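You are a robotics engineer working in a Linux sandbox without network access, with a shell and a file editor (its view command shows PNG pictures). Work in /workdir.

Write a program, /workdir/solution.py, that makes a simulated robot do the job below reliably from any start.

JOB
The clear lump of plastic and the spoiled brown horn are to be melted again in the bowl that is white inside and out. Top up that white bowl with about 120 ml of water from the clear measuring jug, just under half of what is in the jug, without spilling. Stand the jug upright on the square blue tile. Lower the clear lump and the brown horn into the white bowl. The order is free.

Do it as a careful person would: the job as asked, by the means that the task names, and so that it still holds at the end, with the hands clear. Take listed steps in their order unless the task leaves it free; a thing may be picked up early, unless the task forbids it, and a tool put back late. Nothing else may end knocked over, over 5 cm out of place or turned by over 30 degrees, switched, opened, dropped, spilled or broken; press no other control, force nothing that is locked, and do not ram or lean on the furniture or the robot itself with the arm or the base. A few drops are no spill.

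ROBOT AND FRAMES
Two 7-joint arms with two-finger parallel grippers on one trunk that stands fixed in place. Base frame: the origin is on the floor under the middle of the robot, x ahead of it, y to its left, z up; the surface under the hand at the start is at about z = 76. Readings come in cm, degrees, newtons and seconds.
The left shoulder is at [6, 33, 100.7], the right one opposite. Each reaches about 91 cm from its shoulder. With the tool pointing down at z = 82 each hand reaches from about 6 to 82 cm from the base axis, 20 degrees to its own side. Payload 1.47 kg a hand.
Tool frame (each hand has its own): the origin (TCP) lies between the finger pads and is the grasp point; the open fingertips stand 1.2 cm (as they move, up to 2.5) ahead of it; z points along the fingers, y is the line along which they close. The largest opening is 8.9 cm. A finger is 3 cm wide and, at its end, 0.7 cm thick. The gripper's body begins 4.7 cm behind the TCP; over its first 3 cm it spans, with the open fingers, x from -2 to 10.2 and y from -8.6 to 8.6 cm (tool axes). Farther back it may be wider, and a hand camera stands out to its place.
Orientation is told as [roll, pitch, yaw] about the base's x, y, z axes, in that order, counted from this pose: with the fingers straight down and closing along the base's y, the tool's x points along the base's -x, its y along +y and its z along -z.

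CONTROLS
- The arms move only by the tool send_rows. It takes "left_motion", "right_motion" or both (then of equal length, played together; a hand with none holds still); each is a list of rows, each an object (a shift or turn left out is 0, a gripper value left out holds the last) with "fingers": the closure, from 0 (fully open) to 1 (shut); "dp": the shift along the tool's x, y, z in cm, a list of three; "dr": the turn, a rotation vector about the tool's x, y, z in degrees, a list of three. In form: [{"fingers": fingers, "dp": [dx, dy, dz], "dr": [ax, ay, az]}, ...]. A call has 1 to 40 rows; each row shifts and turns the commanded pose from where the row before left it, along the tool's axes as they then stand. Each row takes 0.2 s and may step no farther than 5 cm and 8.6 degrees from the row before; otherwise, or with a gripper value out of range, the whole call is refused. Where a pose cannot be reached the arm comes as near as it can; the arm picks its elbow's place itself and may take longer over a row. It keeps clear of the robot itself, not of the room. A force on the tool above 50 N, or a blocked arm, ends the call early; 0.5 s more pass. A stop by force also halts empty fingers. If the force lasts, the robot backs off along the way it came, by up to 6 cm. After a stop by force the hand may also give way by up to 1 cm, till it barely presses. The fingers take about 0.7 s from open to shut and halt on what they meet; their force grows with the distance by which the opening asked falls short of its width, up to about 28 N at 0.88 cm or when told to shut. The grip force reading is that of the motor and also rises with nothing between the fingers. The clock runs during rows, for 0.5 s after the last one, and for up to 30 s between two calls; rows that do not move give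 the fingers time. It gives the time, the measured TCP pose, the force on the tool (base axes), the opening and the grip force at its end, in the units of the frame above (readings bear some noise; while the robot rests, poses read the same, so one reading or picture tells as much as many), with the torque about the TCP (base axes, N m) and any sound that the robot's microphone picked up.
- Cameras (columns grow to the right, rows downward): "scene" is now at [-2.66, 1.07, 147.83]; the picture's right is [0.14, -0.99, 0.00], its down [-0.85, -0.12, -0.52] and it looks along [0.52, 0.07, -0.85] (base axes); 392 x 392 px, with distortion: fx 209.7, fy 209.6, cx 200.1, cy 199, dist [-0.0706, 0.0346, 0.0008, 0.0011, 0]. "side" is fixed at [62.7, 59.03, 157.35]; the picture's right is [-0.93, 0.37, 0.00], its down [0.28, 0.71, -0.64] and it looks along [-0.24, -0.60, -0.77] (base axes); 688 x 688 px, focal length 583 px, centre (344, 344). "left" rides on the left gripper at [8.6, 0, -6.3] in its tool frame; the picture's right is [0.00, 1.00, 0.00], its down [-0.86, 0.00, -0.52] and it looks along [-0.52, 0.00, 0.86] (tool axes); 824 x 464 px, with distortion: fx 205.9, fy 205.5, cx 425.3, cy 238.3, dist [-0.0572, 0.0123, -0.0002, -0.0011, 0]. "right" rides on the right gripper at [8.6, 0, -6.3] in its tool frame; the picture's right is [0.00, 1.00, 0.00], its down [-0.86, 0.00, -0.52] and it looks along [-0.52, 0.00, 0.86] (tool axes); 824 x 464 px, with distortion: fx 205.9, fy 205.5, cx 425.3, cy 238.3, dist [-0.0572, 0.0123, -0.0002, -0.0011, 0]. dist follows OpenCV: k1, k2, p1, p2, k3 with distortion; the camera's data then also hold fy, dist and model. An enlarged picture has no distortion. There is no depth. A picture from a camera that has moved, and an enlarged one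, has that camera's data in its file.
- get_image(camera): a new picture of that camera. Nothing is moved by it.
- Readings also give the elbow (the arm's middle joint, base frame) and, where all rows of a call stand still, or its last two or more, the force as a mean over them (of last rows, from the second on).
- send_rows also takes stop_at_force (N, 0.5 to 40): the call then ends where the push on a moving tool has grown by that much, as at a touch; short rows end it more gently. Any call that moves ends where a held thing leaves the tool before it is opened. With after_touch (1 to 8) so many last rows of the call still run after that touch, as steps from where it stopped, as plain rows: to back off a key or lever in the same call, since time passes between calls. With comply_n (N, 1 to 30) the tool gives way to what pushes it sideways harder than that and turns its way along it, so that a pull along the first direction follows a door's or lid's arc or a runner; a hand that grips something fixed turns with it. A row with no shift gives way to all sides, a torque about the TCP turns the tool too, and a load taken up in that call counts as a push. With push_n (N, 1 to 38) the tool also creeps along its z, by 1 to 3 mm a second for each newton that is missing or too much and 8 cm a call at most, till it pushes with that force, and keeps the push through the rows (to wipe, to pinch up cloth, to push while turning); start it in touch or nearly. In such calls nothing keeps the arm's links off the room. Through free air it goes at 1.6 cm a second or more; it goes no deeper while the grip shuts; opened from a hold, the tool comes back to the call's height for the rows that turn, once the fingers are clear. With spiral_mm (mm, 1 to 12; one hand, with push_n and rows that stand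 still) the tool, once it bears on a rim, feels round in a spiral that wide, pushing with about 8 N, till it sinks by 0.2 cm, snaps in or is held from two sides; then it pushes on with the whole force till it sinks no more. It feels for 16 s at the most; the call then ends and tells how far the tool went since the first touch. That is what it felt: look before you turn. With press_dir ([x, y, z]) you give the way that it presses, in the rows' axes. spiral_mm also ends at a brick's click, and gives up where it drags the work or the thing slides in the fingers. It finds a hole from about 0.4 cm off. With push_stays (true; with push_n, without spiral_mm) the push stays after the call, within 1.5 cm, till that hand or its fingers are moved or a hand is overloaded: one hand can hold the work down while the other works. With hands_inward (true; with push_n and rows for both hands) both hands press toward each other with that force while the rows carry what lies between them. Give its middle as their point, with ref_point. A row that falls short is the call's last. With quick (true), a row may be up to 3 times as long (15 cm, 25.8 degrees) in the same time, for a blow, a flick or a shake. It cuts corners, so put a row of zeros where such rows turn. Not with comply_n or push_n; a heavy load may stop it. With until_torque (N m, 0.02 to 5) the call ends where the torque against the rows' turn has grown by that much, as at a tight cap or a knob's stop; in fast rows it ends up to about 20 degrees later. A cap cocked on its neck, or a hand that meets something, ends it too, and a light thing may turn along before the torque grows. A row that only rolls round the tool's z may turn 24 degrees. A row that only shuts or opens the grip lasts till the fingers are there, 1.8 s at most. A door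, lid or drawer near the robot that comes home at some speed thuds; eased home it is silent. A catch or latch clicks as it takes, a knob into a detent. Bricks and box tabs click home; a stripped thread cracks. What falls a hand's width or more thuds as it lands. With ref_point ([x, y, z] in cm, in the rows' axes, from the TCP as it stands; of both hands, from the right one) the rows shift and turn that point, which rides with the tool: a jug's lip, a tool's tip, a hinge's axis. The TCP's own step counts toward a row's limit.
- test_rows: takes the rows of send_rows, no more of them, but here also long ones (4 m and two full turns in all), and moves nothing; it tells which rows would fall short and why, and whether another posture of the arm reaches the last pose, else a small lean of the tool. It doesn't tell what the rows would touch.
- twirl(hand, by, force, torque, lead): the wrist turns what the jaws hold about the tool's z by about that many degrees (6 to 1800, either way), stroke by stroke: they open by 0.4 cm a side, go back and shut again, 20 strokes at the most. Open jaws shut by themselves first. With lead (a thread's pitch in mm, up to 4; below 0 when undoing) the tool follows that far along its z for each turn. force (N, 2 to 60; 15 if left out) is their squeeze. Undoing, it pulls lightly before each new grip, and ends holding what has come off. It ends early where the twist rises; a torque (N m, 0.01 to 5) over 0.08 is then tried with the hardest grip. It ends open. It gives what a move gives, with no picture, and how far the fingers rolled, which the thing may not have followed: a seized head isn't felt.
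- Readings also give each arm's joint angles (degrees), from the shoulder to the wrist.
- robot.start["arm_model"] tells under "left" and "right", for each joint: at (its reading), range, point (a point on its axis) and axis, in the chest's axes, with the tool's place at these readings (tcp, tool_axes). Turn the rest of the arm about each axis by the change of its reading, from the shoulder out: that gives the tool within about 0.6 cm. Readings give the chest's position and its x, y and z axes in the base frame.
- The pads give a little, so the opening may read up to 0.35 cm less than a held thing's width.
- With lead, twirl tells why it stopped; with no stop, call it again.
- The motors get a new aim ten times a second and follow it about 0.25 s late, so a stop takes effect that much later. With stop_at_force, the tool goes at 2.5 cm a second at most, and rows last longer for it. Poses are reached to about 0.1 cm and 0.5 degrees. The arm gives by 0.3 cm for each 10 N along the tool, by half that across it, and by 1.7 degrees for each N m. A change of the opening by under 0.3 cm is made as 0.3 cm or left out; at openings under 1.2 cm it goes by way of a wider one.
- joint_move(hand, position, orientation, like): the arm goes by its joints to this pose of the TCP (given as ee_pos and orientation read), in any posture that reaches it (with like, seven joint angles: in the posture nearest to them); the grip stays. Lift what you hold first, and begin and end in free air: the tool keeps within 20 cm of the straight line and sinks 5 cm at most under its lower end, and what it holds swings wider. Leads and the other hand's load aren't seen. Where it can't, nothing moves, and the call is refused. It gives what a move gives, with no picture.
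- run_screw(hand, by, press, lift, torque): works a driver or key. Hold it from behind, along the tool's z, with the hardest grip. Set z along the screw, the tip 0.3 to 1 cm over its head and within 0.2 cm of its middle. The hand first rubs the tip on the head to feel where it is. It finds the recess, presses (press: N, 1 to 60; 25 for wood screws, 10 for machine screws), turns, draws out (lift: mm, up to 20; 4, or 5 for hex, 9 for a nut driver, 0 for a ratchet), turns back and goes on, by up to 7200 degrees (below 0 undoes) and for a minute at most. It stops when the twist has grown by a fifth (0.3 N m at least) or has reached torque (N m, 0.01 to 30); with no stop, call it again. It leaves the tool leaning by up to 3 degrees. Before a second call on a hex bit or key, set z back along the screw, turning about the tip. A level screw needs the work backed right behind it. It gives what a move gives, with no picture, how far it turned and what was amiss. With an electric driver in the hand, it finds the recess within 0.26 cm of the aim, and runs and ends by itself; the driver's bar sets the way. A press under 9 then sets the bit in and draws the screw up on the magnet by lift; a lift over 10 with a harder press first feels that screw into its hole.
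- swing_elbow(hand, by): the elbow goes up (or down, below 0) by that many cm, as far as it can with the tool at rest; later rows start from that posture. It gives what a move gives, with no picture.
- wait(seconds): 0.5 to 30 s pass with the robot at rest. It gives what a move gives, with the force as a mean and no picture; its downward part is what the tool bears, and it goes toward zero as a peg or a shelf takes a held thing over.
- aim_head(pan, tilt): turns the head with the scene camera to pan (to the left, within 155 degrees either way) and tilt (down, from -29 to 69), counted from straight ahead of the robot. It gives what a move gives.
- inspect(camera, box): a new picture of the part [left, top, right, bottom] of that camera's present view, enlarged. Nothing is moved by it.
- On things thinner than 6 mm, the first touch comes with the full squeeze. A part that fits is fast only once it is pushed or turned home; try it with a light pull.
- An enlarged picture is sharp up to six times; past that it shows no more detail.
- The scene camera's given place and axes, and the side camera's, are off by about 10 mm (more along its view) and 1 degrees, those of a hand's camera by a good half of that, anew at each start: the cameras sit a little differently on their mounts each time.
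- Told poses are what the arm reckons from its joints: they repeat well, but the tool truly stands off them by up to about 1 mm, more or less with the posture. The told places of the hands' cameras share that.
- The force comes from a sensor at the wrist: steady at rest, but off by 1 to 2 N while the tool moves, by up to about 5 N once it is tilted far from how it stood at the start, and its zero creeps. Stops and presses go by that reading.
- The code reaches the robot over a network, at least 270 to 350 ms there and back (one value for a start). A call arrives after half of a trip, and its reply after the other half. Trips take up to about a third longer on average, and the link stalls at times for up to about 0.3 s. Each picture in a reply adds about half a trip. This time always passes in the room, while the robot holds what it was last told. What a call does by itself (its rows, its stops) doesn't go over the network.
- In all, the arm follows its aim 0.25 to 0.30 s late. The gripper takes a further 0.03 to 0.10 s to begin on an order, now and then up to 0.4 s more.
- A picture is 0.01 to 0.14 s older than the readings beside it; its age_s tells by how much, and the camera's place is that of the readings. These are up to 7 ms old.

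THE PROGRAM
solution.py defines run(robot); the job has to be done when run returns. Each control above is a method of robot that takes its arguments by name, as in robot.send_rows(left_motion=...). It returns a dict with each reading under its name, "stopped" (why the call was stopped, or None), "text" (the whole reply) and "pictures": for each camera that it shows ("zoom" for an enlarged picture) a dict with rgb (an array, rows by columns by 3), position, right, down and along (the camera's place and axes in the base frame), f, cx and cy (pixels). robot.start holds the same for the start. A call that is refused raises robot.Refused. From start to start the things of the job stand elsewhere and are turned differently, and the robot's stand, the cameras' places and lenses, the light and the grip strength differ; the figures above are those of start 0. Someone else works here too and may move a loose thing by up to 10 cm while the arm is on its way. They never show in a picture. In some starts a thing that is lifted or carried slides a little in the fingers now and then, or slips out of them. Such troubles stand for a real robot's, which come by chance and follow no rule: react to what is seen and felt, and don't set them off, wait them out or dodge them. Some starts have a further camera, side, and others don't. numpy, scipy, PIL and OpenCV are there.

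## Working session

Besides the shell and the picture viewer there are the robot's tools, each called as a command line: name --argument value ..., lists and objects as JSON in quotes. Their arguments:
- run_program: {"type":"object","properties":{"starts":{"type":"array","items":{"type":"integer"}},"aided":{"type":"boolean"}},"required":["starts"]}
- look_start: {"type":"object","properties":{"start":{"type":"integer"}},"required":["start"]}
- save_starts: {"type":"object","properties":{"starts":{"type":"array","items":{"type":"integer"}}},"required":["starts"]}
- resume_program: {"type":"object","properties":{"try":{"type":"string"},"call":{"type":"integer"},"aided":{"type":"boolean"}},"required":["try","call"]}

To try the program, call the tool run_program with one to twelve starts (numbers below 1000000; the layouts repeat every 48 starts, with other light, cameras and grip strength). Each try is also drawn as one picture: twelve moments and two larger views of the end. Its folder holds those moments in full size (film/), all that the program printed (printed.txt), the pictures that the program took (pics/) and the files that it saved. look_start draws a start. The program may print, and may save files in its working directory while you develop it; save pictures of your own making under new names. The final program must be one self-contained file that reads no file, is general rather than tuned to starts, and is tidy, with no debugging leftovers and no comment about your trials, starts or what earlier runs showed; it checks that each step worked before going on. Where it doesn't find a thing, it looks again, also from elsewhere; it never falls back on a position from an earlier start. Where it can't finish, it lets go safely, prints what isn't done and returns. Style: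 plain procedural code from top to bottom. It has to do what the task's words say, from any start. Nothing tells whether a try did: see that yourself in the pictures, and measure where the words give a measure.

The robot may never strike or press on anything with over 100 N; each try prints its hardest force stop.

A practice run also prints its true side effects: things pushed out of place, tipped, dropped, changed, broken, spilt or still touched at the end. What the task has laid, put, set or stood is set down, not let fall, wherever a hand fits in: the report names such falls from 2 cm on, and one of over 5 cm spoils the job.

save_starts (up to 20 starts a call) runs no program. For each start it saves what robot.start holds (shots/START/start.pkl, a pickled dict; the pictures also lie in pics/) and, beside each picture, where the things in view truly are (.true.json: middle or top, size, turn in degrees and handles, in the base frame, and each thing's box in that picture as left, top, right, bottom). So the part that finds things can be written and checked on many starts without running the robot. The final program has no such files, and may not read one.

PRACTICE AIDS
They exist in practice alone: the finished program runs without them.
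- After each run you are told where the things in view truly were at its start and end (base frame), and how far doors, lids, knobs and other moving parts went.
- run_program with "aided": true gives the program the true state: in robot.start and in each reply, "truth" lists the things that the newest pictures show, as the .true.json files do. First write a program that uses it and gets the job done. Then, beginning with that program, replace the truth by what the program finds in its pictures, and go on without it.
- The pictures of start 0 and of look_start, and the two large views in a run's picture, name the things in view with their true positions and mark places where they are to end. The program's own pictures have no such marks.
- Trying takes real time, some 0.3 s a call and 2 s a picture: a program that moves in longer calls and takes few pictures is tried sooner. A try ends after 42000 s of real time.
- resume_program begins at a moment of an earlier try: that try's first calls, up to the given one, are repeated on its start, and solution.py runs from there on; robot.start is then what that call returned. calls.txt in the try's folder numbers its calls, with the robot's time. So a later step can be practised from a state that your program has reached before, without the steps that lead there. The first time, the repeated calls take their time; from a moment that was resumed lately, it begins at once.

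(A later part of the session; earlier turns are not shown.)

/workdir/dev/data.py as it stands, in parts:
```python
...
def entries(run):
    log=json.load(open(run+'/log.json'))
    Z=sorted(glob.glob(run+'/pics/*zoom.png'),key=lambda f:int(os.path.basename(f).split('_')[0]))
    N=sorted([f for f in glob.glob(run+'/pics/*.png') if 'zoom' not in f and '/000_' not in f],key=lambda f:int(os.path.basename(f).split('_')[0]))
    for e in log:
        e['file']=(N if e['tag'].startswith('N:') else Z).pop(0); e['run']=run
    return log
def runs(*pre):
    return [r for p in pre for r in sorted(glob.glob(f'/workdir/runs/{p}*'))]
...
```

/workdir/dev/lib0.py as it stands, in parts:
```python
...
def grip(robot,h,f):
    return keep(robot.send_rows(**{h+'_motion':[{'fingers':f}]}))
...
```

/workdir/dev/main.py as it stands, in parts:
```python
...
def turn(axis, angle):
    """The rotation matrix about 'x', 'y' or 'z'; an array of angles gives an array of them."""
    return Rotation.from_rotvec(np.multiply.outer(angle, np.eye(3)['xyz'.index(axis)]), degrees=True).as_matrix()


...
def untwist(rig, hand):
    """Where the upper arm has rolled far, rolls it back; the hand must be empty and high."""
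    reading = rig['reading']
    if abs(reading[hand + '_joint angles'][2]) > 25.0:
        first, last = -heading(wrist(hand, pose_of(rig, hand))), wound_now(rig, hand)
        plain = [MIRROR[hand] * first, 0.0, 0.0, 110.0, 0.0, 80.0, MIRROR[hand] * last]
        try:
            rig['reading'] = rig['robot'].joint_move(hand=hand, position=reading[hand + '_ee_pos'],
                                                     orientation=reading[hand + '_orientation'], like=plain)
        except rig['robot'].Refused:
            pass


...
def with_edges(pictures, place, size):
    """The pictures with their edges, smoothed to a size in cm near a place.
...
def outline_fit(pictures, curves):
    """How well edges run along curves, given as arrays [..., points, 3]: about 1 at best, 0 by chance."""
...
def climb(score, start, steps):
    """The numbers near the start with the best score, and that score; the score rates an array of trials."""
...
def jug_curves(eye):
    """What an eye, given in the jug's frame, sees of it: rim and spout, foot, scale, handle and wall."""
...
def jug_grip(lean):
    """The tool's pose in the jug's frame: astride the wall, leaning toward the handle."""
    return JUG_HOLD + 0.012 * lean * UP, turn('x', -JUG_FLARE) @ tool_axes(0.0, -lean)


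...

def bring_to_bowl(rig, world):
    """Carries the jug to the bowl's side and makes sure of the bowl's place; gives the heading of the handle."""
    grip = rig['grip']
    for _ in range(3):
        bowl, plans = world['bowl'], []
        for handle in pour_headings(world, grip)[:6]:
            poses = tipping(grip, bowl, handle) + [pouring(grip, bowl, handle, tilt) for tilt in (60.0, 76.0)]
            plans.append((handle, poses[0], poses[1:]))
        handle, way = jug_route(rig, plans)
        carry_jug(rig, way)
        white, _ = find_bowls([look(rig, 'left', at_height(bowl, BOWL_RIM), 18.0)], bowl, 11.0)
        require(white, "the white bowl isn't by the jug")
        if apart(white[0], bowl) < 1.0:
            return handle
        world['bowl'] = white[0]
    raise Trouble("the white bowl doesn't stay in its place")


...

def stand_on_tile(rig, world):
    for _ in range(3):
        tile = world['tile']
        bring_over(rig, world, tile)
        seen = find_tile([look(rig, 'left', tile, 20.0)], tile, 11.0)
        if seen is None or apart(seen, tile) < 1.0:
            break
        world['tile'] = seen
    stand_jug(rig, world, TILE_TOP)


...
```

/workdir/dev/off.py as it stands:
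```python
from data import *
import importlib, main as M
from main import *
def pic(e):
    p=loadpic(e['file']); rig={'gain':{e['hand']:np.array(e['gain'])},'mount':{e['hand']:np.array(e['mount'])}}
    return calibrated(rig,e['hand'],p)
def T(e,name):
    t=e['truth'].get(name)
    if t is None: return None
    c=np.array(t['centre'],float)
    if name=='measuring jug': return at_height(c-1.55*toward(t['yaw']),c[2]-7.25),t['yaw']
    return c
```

```bash
cd /workdir/dev; cat > t_in.py <<'EOF'
from off import *
import sys
# in-hand pose of the jug from left pictures: 3 DoF in the finger plane, from rim + marks + handle edges
def inhand(e,grip):
    p=with_edges([pic(e)],np.array(e['p']),0.05)[0]; P,R=np.array(e['p']),np.array(e['R'])
    A=R@grip[1].T; foot=P-A@grip[0]
    curves=jug_curves((p['position']-foot)@A)[:7]
    def score(tr):
        Q=turn('y',-tr[:,2]); sh=np.column_stack([tr[:,0],tr[:,3],tr[:,1]])
        return outline_fit([p],[foot+((c-grip[0])@np.swapaxes(Q,1,2)+grip[0]+sh[:,None])@A.T for c in curves])
    tr=np.array(list(itertools.product(np.arange(-1,1.1,.25),np.arange(-1.5,.6,.25),np.arange(-8,8.1,1.),[0.])))
    b,f=climb(score,tr[score(tr).argmax()],(.1,.1,.5,.1)); return b.round(2).tolist(),round(f,2)
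for r in runs(*sys.argv[1:]):
    out=[]
    for k,e in enumerate(entries(r)):
        if e['tag'] in('bring_to_bowl','stand_on_tile') and e['hand']=='left':
            lean=round(np.degrees(np.arccos(-np.array(e['R'])[2,2]))/5)*5; lean=0 if lean<10 else lean
            out.append((e['tag'][:5],*inhand(e,jug_grip(float(lean)))))
    print(r[-11:],*[f'{a} x{b[0]} z{b[1]} tilt{b[2]} ({f})' for a,b,f in out],sep=' | ')
EOF
python3 t_in.py 018_start13 018_start24 014_start0 017 016
```

```text
018_start13 | bring x-0.15 z-0.25 tilt0.12 (0.21) | bring x-0.2 z-0.22 tilt-0.62 (0.22) | stand x0.25 z-0.48 tilt-2.25 (0.23) | stand x0.0 z0.28 tilt-0.75 (0.26)
018_start24 | bring x0.2 z-1.42 tilt0.62 (0.19) | bring x-0.05 z-1.27 tilt0.5 (0.3) | stand x0.15 z-1.35 tilt-0.25 (0.24) | stand x0.27 z-0.07 tilt-4.0 (0.37)
/014_start0 | bring x-0.05 z-0.4 tilt0.5 (0.24) | bring x-0.78 z-0.82 tilt-2.62 (0.23) | bring x0.08 z-1.15 tilt-2.0 (0.25) | stand x-0.45 z-1.45 tilt1.12 (0.27)
017_start49 | bring x0.02 z-0.07 tilt0.5 (0.29) | stand x0.0 z-0.95 tilt-1.5 (0.42)
017_start50 | bring x0.08 z0.15 tilt-0.5 (0.21) | stand x0.05 z0.05 tilt-0.25 (0.43)
017_start51 | bring x-0.08 z-0.2 tilt-0.38 (0.18) | stand x-0.1 z-0.65 tilt-1.62 (0.33)
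017_start53 | bring x-0.02 z0.1 tilt0.38 (0.35) | stand x0.0 z-1.03 tilt-1.62 (0.39)
017_start54 | bring x0.02 z-0.7 tilt1.0 (0.29) | stand x0.1 z-1.15 tilt-1.5 (0.43)
017_start55 | bring x-0.27 z0.52 tilt-6.62 (0.23) | stand x-0.08 z-0.15 tilt-0.12 (0.38)
017_start56 | bring x-0.07 z0.18 tilt-0.12 (0.25) | stand x-0.02 z0.15 tilt-0.25 (0.38)
017_start59 | bring x0.35 z-0.7 tilt-3.88 (0.26) | stand x0.02 z-1.1 tilt-0.75 (0.29)
/016_start0 | bring x-0.75 z-0.35 tilt-3.0 (0.22) | stand x-0.15 z-0.55 tilt-0.12 (0.35)
016_start21 | bring x-0.02 z-0.28 tilt0.25 (0.25) | stand x-0.25 z-0.05 tilt-0.62 (0.37)
016_start28 | bring x-0.05 z-0.3 tilt0.62 (0.27) | stand x-0.13 z-0.8 tilt-0.38 (0.42)
016_start30 | bring x0.05 z-0.1 tilt0.88 (0.23) | stand x-0.1 z-0.7 tilt0.12 (0.38)
```

```bash
cd /workdir && wc -l dev/main.py && sed -n 1,420p dev/main.py
```

```text
1263 dev/main.py
"""Lower the lump and the horn into the white bowl, top it up from the jug, and stand the jug on the tile.

Lengths are in cm, angles in degrees, volumes in ml; places are in the robot's base frame. A pose is a pair of
a place and axes. "rig" holds the robot and what is known about it, "world" what has been seen and done.
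"""
import itertools

import cv2
import numpy as np
from scipy import ndimage
from scipy.optimize import least_squares
from scipy.spatial.transform import Rotation

# The robot
SHOULDER = {'left': np.array([6.0, 33.0, 100.7]), 'right': np.array([6.0, -33.0, 100.7])}
PARKED = {'left': np.array([48.0, 45.0, 110.0]), 'right': np.array([30.0, -58.0, 112.0])}
OTHER = {'left': 'right', 'right': 'left'}
MIRROR = {'left': 1.0, 'right': -1.0}    # the right arm's joints count the other way round
WRIST_LENGTH = 24.7                      # from the wrist to the TCP
WRIST_REACH = 69.0                       # from the shoulder to the wrist, with a margin
TRUNK_ROOM = 24.0                        # how far ahead of the trunk a camera is kept
FULL_OPENING = 8.9
FINGERTIP = 2.4                          # how far the fingertips may stand ahead of the TCP
LENS = np.array([8.6, 0.0, -6.3])        # the hand camera in the tool frame
DOWN = np.diag([-1.0, 1.0, -1.0])        # the tool's axes at orientation [0, 0, 0]
UP = np.array([0.0, 0.0, 1.0])

# The table and the things on it
TABLE = 76.0
MAT = TABLE + 0.3
WORKPLACE = (np.array([55.0, 5.0, TABLE]), (38.0, 52.0))     # middle and half sizes of what is searched
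WOOD = np.array([0.2, 0.3])                                  # the top's chroma in a balanced picture
BOWL_RADIUS, BOWL_RIM, BOWL_FLOOR = 7.55, MAT + 6.1, MAT + 0.8
BOWL_ML_PER_CM = 141.0
TILE_SIDE, TILE_TOP = 15.0, TABLE + 0.7
HORN_HEIGHT = 6.4
JUG_HEIGHT, JUG_FOOT, JUG_RIM, JUG_FLOOR, JUG_FLARE = 14.5, 5.03, 5.87, 0.4, 3.4
JUG_LIP = np.array([-7.05, 0.0, JUG_HEIGHT])                 # jug frame: origin under its axis, x toward the handle
JUG_HOLD = np.array([0.0, 5.65, 12.6])                       # on the wall opposite the scale
JUG_KEEPS = np.array([(52.0, 76.5), (97.0, 72.5), (137.0, 69.5), (178.0, 66.5), (240.0, 62.5), (275.0, 60.5)])  # ml, tilt

# The job
POUR_ML = 120.0
FILLED_ML = 2.1 * POUR_ML                # what the job's words say the jug holds, till its level is read
HELD_BACK_ML = 28.0                      # what the first tilt aims short by, as water can't be taken out again
DRY_TILT = 55.0                          # a tilt of the jug at which nothing runs out yet
CARRY = BOWL_RIM + 3.0                   # height of the carried jug's foot
CLEAR = TABLE + 21.0                     # height of the TCP at which the hand passes over everything
JUG_OPENING, PINCH_OPENING = 4.2, 6.0
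PINCHED = {'lump': (0.1, 3.0), 'horn': (1.8, 4.2)}           # openings at which these are well held
EMPTY = 0.03                             # shut fingers read less than this with nothing between them
STEPS = {'lump': 'lower the clear lump into the white bowl', 'horn': 'lower the brown horn into the white bowl',
         'water': 'top up the white bowl with 120 ml', 'jug': 'stand the jug on the blue tile'}


class Trouble(Exception):
    """A step can't be done as things stand."""


def require(condition, complaint):
    if not condition:
        raise Trouble(complaint)


# ---------------------------------------------------------------- geometry

def turn(axis, angle):
    """The rotation matrix about 'x', 'y' or 'z'; an array of angles gives an array of them."""
    return Rotation.from_rotvec(np.multiply.outer(angle, np.eye(3)['xyz'.index(axis)]), degrees=True).as_matrix()


def wrap(angle):
    return (angle + 180.0) % 360.0 - 180.0


def heading(vector):
    return np.degrees(np.arctan2(vector[1], vector[0]))


def toward(angle):
    return np.array([np.cos(np.radians(angle)), np.sin(np.radians(angle)), 0.0])


def at_height(place, z):
    return np.array([place[0], place[1], z])


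def apart(a, b):
    return float(np.hypot(a[0] - b[0], a[1] - b[1]))


def ring(radius, z, count=36, start=0.0, end=360.0):
    angles = np.radians(np.linspace(start, end, count + 1))
    return np.column_stack([radius * np.cos(angles), radius * np.sin(angles), np.full(count + 1, z)])


def grid(middle, half, step):
    """Level places round a middle, as an array [along x, along y, 3]."""
    half = np.broadcast_to(half, 2)
    xs, ys = (middle[i] + step * np.arange(-round(half[i] / step), round(half[i] / step) + 1) for i in (0, 1))
    return np.stack([*np.meshgrid(xs, ys, indexing='ij'), np.full((len(xs), len(ys)), middle[2])], -1)


def tool_axes(camera_side, lean=0.0):
    """Fingers down with the camera toward a heading; a lean swings the fingertips that way too."""
    return turn('z', camera_side) @ turn('y', -lean) @ turn('z', 180.0) @ DOWN


def wrist(hand, pose):
    """The wrist's place, seen from the shoulder."""
    return pose[0] - WRIST_LENGTH * pose[1][:, 2] - SHOULDER[hand]


def stretch(hand, poses):
    return max(np.linalg.norm(wrist(hand, pose)) for pose in poses)


def drawn_in(hand, pose):
    """The pose, moved toward the shoulder as far as the arm needs."""
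    place, axes = pose
    while stretch(hand, [(place, axes)]) > WRIST_REACH - 1.0:
        place = place - 0.5 * toward(heading(wrist(hand, (place, axes))))
    return place, axes


def outward(hand, place):
    return heading(place - SHOULDER[hand])


def swing_and_twist(axes):
    """Splits tool axes into a lean from the vertical (a rotation vector) and the camera's side."""
    hinge = np.cross(-UP, axes[:, 2])
    swing = hinge / max(np.linalg.norm(hinge), 1e-9) * np.arccos(np.clip(-axes[2, 2], -1.0, 1.0))
    return swing, heading(Rotation.from_rotvec(-swing).apply(axes[:, 0]))


def winding(hand, pose):
    """About how far the last joint is wound from its middle, where the camera points away from the shoulder."""
    return wrap(swing_and_twist(pose[1])[1] - heading(wrist(hand, pose)))


def turn_needed(hand, start, wound, goal):
    """The turn about the vertical from start to goal that doesn't wind the last joint past its stop."""
    rough = winding(hand, goal) - wound + wrap(heading(wrist(hand, goal)) - heading(wrist(hand, start)))
    return rough + wrap(swing_and_twist(goal[1])[1] - swing_and_twist(start[1])[1] - rough)


# ---------------------------------------------------------------- motion

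def pose_of(rig, hand):
    reading = rig['reading']
    axes = Rotation.from_euler('xyz', reading[hand + '_orientation'], degrees=True).as_matrix() @ DOWN
    return np.array(reading[hand + '_ee_pos'], float), axes


def opening_of(rig, hand):
    return rig['reading'][hand + '_gripper_width']


def wound_now(rig, hand):
    """The present winding, counted on past half a turn where the last joint's reading says so."""
    joint = rig['reading'][hand + '_joint angles'][6] * MIRROR[hand]
    return joint + wrap(winding(hand, pose_of(rig, hand)) - joint)


def rows_through(start, poses, step, swing):
    place, axes = start
    rows = []
    for goal, goal_axes in poses:
        spin = Rotation.from_matrix(axes.T @ goal_axes).as_rotvec(degrees=True)
        count = int(np.ceil(max(np.linalg.norm(goal - place) / step, np.linalg.norm(spin) / swing, 1e-6)))
        for _ in range(count):
            rows.append({'dp': (axes.T @ (goal - place) / count).tolist(), 'dr': (spin / count).tolist()})
            axes = axes @ Rotation.from_rotvec(spin / count, degrees=True).as_matrix()
        place = goal
    return rows


def reachable(rig, hand, poses):
    rows = rows_through(pose_of(rig, hand), poses, 400.0, 170.0)
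    try:
        return 'would fall short' not in rig['robot'].test_rows(**{hand + '_motion': rows})['text']
    except rig['robot'].Refused:
        return False


def move(rig, hand, poses, step=4.0, swing=8.0, **options):
    """Moves the TCP through the poses; tells whether it got to the last one without a stop."""
    rows = rows_through(pose_of(rig, hand), poses, step, swing)
    for first in range(0, len(rows), 40):
        rig['reading'] = rig['robot'].send_rows(**{hand + '_motion': rows[first:first + 40]}, **options)
        if rig['reading']['stopped']:
            return False
    place, axes = pose_of(rig, hand)
    off = np.degrees(Rotation.from_matrix(axes.T @ poses[-1][1]).magnitude())
    return np.linalg.norm(place - poses[-1][0]) < 0.7 and off < 3.0


def route(rig, hand, goal, other_way=False, count=1):
    """Poses on a straight line to the goal that turn the hand the way its last joint allows."""
    start = pose_of(rig, hand)
    total = turn_needed(hand, start, wound_now(rig, hand), goal)
    if other_way:
        total -= np.copysign(360.0, winding(hand, goal))
    swing, side = swing_and_twist(start[1])
    goal_swing = swing_and_twist(goal[1])[0]
    return [(start[0] + part * (goal[0] - start[0]),
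             Rotation.from_rotvec(swing + part * (goal_swing - swing)).as_matrix() @ tool_axes(side + part * total))
            for part in np.linspace(0.0, 1.0, max(int(abs(total) / 60.0) + 1, count) + 1)[1:]]


def go_over(rig, hand, goals):
    """Brings the hand above the first of the poses that it can come down to; gives that pose's index, or None."""
    for index, goal in enumerate(goals):
        above = drawn_in(hand, (at_height(goal[0], max(CLEAR, goal[0][2] + 9.0)), goal[1]))
        for other_way in (False, True) if abs(winding(hand, goal)) > 150.0 else (False,):
            way = route(rig, hand, above, other_way)
            if reachable(rig, hand, way + [(goal[0] + 9.0 * UP, goal[1]), goal]):
                return index if move(rig, hand, way) else None
    return None


def shift_height(rig, hand, z, step=4.0, **options):
    place, axes = pose_of(rig, hand)
    return move(rig, hand, [(at_height(place, z), axes)], step, **options)


def rise(rig, hand):
    """Takes the hand straight up out of its work, and on to where it is clear of everything."""
    place, axes = pose_of(rig, hand)
    if place[2] < CLEAR - 0.5:
        lifted = (at_height(place, min(place[2] + 9.0, CLEAR)), axes)
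        move(rig, hand, [lifted, drawn_in(hand, (at_height(place, CLEAR), axes))], 2.5)


def lower_to_touch(rig, hand, z, force=3.5):
    """Goes straight down to z, or till the hand or what it holds touches; gives the TCP's height."""
    shift_height(rig, hand, z, 0.4, stop_at_force=force)
    return pose_of(rig, hand)[0][2]


def park(rig, hand):
    if np.linalg.norm(pose_of(rig, hand)[0] - PARKED[hand]) > 1.0:
        rise(rig, hand)
        side = outward(hand, PARKED[hand]) + np.clip(wound_now(rig, hand), -120.0, 120.0)
        move(rig, hand, route(rig, hand, (PARKED[hand], tool_axes(side))))


def untwist(rig, hand):
    """Where the upper arm has rolled far, rolls it back; the hand must be empty and high."""
    reading = rig['reading']
    if abs(reading[hand + '_joint angles'][2]) > 25.0:
        first, last = -heading(wrist(hand, pose_of(rig, hand))), wound_now(rig, hand)
        plain = [MIRROR[hand] * first, 0.0, 0.0, 110.0, 0.0, 80.0, MIRROR[hand] * last]
        try:
            rig['reading'] = rig['robot'].joint_move(hand=hand, position=reading[hand + '_ee_pos'],
                                                     orientation=reading[hand + '_orientation'], like=plain)
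        except rig['robot'].Refused:
            pass


def set_opening(rig, hand, opening):
    """Drives the fingers to an opening; gives the opening that they reached."""
    closure = float(np.clip(1.0 - opening / FULL_OPENING, 0.0, 1.0))
    rig['reading'] = rig['robot'].send_rows(**{hand + '_motion': [{'fingers': closure}]})
    return opening_of(rig, hand)


def rest(rig, seconds):
    rig['reading'] = rig['robot'].wait(seconds=seconds)


# ---------------------------------------------------------------- cameras

def project(picture, points):
    """Pixel coordinates of points; those behind the camera land far outside the picture."""
    offset = np.asarray(points, float) - picture['position']
    depth = np.maximum(offset @ picture['along'], 1e-3)
    x, y = offset @ picture['right'] / depth, offset @ picture['down'] / depth
    if 'dist' in picture:
        k1, k2 = picture['dist'][:2]
        r2 = np.minimum(x * x + y * y, 6.0)
        x, y = x * (1 + k1 * r2 + k2 * r2 * r2), y * (1 + k1 * r2 + k2 * r2 * r2)
    return np.stack([picture['cx'] + picture['f'] * x, picture['cy'] + picture['f'] * y], -1)


def back_project(picture, pixels, z):
    """Where the rays through pixels of an enlarged picture meet the level z."""
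    rays = (picture['along'] + (pixels[..., :1] - picture['cx']) / picture['f'] * picture['right']
            + (pixels[..., 1:] - picture['cy']) / picture['f'] * picture['down'])
    return picture['position'] + rays * ((z - picture['position'][2]) / rays[..., 2])[..., None]


def remounted(picture, error):
    """The picture with its camera moved by a mount error: a shift and a turn in the camera's own axes."""
    axes = np.column_stack([picture['right'], picture['down'], picture['along']])
    right, down, along = (axes @ Rotation.from_rotvec(error[3:], degrees=True).as_matrix()).T
    return dict(picture, position=picture['position'] + axes @ error[:3], right=right, down=down, along=along)


def calibrated(rig, hand, picture):
    """The picture without its camera's mount error and colour cast."""
    rgb = np.clip(picture['rgb'] * rig['gain'][hand] + 0.5, 0, 255).astype(np.uint8)
    return dict(remounted(picture, rig['mount'][hand]), rgb=rgb, hand=hand)


def look(rig, hand, middle, radius):
    """An enlarged picture of the level disc or oval round a point, from where the hand is."""
    place, axes = pose_of(rig, hand)
    pitched = axes @ turn('y', -31.2)
    camera = dict(rig['robot'].start['pictures'][hand], position=place + axes @ LENS,
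                  right=pitched[:, 1], down=-pitched[:, 0], along=pitched[:, 2])
    outline = project(camera, middle + ring(1.0, 0.0) * [*np.broadcast_to(radius, 2), 0.0])
    size = np.array(camera['rgb'].shape[1::-1])
    low = np.clip(outline.min(0), 0, size - 40)
    high = np.clip(outline.max(0), low + 40, size)
    reply = rig['robot'].inspect(camera=hand, box=[int(value) for value in (*low, *high)])
    return calibrated(rig, hand, reply['pictures']['zoom'])


def put_camera(rig, hand, place, side=None):
    """Brings the hand's camera to a place, or as near as the arm reaches, with the fingers down."""
    axes = tool_axes(outward(hand, place) if side is None else side)
    rise(rig, hand)
    if move(rig, hand, route(rig, hand, drawn_in(hand, (place - axes @ LENS, axes)))):
        untwist(rig, hand)


def survey(rig, shift=(0.0, 0.0)):
    """Pictures of the whole workplace from four places, which can be shifted for a fresh look."""
    stations = [('right', (30.0, -25.0, 120.0), 160.0, [((40.0, -22.0), (24.0, 34.0))]),
                ('right', (55.0, -25.0, 118.0), 20.0, [((44.0, -18.0), (26.0, 32.0))]),
                ('left', (28.0, 17.0, 120.0), 190.0, [((38.0, 25.0), (22.0, 36.0)), ((68.0, 10.0), (24.0, 34.0))]),
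                ('left', (62.0, 15.0, 118.0), 0.0, [((54.0, 12.0), (36.0, 44.0))])]
    pictures = []
    for hand, place, side, ovals in stations:
        park(rig, OTHER[hand])
        put_camera(rig, hand, np.add(place, (*shift, 0.0)), side)
        pictures += [look(rig, hand, at_height(middle, TABLE), radii) for middle, radii in ovals]
    return pictures


def plan_view(picture, middle, half, z, scale):
    """The picture redrawn as a map of the level z, with scale pixels to the cm."""
    points = grid(at_height(middle, z), half, 1.0 / scale)
    pixels = (project(picture, points) - 0.5).astype(np.float32)
    shrink = picture['f'] / np.linalg.norm(at_height(middle, z) - picture['position']) / scale
    smooth = cv2.GaussianBlur(picture['rgb'], (0, 0), max(0.4 * shrink, 0.5))
    rgb = cv2.remap(smooth, pixels[..., 0], pixels[..., 1], cv2.INTER_LINEAR, borderMode=cv2.BORDER_REPLICATE)
    seen = ((pixels > 1) & (pixels < np.array(smooth.shape[1::-1]) - 2)).all(-1)
    return {'rgb': rgb, 'seen': seen, 'points': points, 'scale': scale}


def chroma(rgb):
    """Log ratios of red to green and of green to blue."""
    return -np.diff(np.log(np.asarray(rgb, np.float32) + 6.0), axis=-1)


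def matched_spots(first, second):
    """Places on the table's level at which two pictures show the same detail, with the detail's true height."""
    scale, patch, leeway = 8, 22, 32
    views = [plan_view(picture, *WORKPLACE, TABLE, scale) for picture in (first, second)]
    greys = [cv2.cvtColor(view['rgb'], cv2.COLOR_RGB2GRAY).astype(np.float32) for view in views]
    greys = [cv2.GaussianBlur(grey, (0, 0), 1.0) / (cv2.GaussianBlur(grey, (0, 0), 14.0) + 10.0) for grey in greys]
    both = ndimage.minimum_filter(views[0]['seen'] & views[1]['seen'], 2 * patch + 1, mode='constant')
    spots = []
    for row, column in itertools.product(*(range(patch + leeway, size - patch - leeway, 20) for size in both.shape)):
        if not both[row, column]:
            continue
        near, far = (np.s_[row - r:row + r + 1, column - r:column + r + 1] for r in (patch, patch + leeway))
        fit = cv2.matchTemplate(greys[1][far], greys[0][near], cv2.TM_CCOEFF_NORMED)
        i, j = np.unravel_index(fit.argmax(), fit.shape)
        rivals = fit.copy()
        rivals[max(i - 4, 0):i + 5, max(j - 4, 0):j + 5] = 0.0
        if fit[i, j] < 0.75 or rivals.max() > fit[i, j] - 0.03 or not 0 < min(i, j) <= max(i, j) < 2 * leeway:
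            continue
        di, dj = (0.5 * (a - c) / min(a - 2 * b + c, -1e-6) for a, b, c in (fit[i - 1:i + 2, j], fit[i, j - 1:j + 2]))
        red, green, _ = np.median(views[0]['rgb'][near], (0, 1))
        place = views[0]['points'][row, column]
        spots.append((place, place + np.array([i + di - leeway, j + dj - leeway, 0.0]) / scale,
                      MAT if green > 1.3 * red else TABLE))
    return spots


def mount_errors(pictures):
    """How the hands' cameras sit off their mounts, from pictures that must agree on the table's details."""
    links = []
    for one, other in itertools.combinations(pictures, 2):
        spots = matched_spots(one, other) if apart(one['position'], other['position']) > 1.0 else []
        if spots:
            here, there, level = (np.array(part) for part in zip(*spots))
            links.append(([(one, project(one, here)), (other, project(other, there))], level))

    def misfit(errors):
        mounts = dict(zip(('left', 'right'), errors.reshape(2, 6)))
        gaps = [np.subtract(*(back_project(remounted(picture, mounts[picture['hand']]), pixels, level)[:, :2]
                              for picture, pixels in pair)).ravel() for pair, level in links]
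        return np.concatenate(gaps + [0.08 * errors])

    errors = np.zeros(12)
    for tolerance in (0.5, 0.15, 0.06):
        errors = least_squares(misfit, errors, loss='cauchy', f_scale=tolerance).x
    return dict(zip(('left', 'right'), errors.reshape(2, 6)))


def colour_gain(pictures):
    """Factors for red, green and blue that give the wooden top its usual colour."""
    rgb = np.concatenate([picture['rgb'][::4, ::4].reshape(-1, 3) for picture in pictures])
    colours = chroma(rgb[rgb[:, 0] > 70])
    wooden = colours[((colours > (0.05, 0.1)) & (colours < (0.5, 0.7))).all(1)]
    red, yellow = np.median(wooden, axis=0) - WOOD if len(wooden) else (0.0, 0.0)
    return np.exp([-red, 0.0, yellow])


# ---------------------------------------------------------------- fitting outlines to pictures

def with_edges(pictures, place, size):
    """The pictures with their edges, smoothed to a size in cm near a place.

    An edge is a complex number: its direction doubled, its strength set against the edges round it.
```

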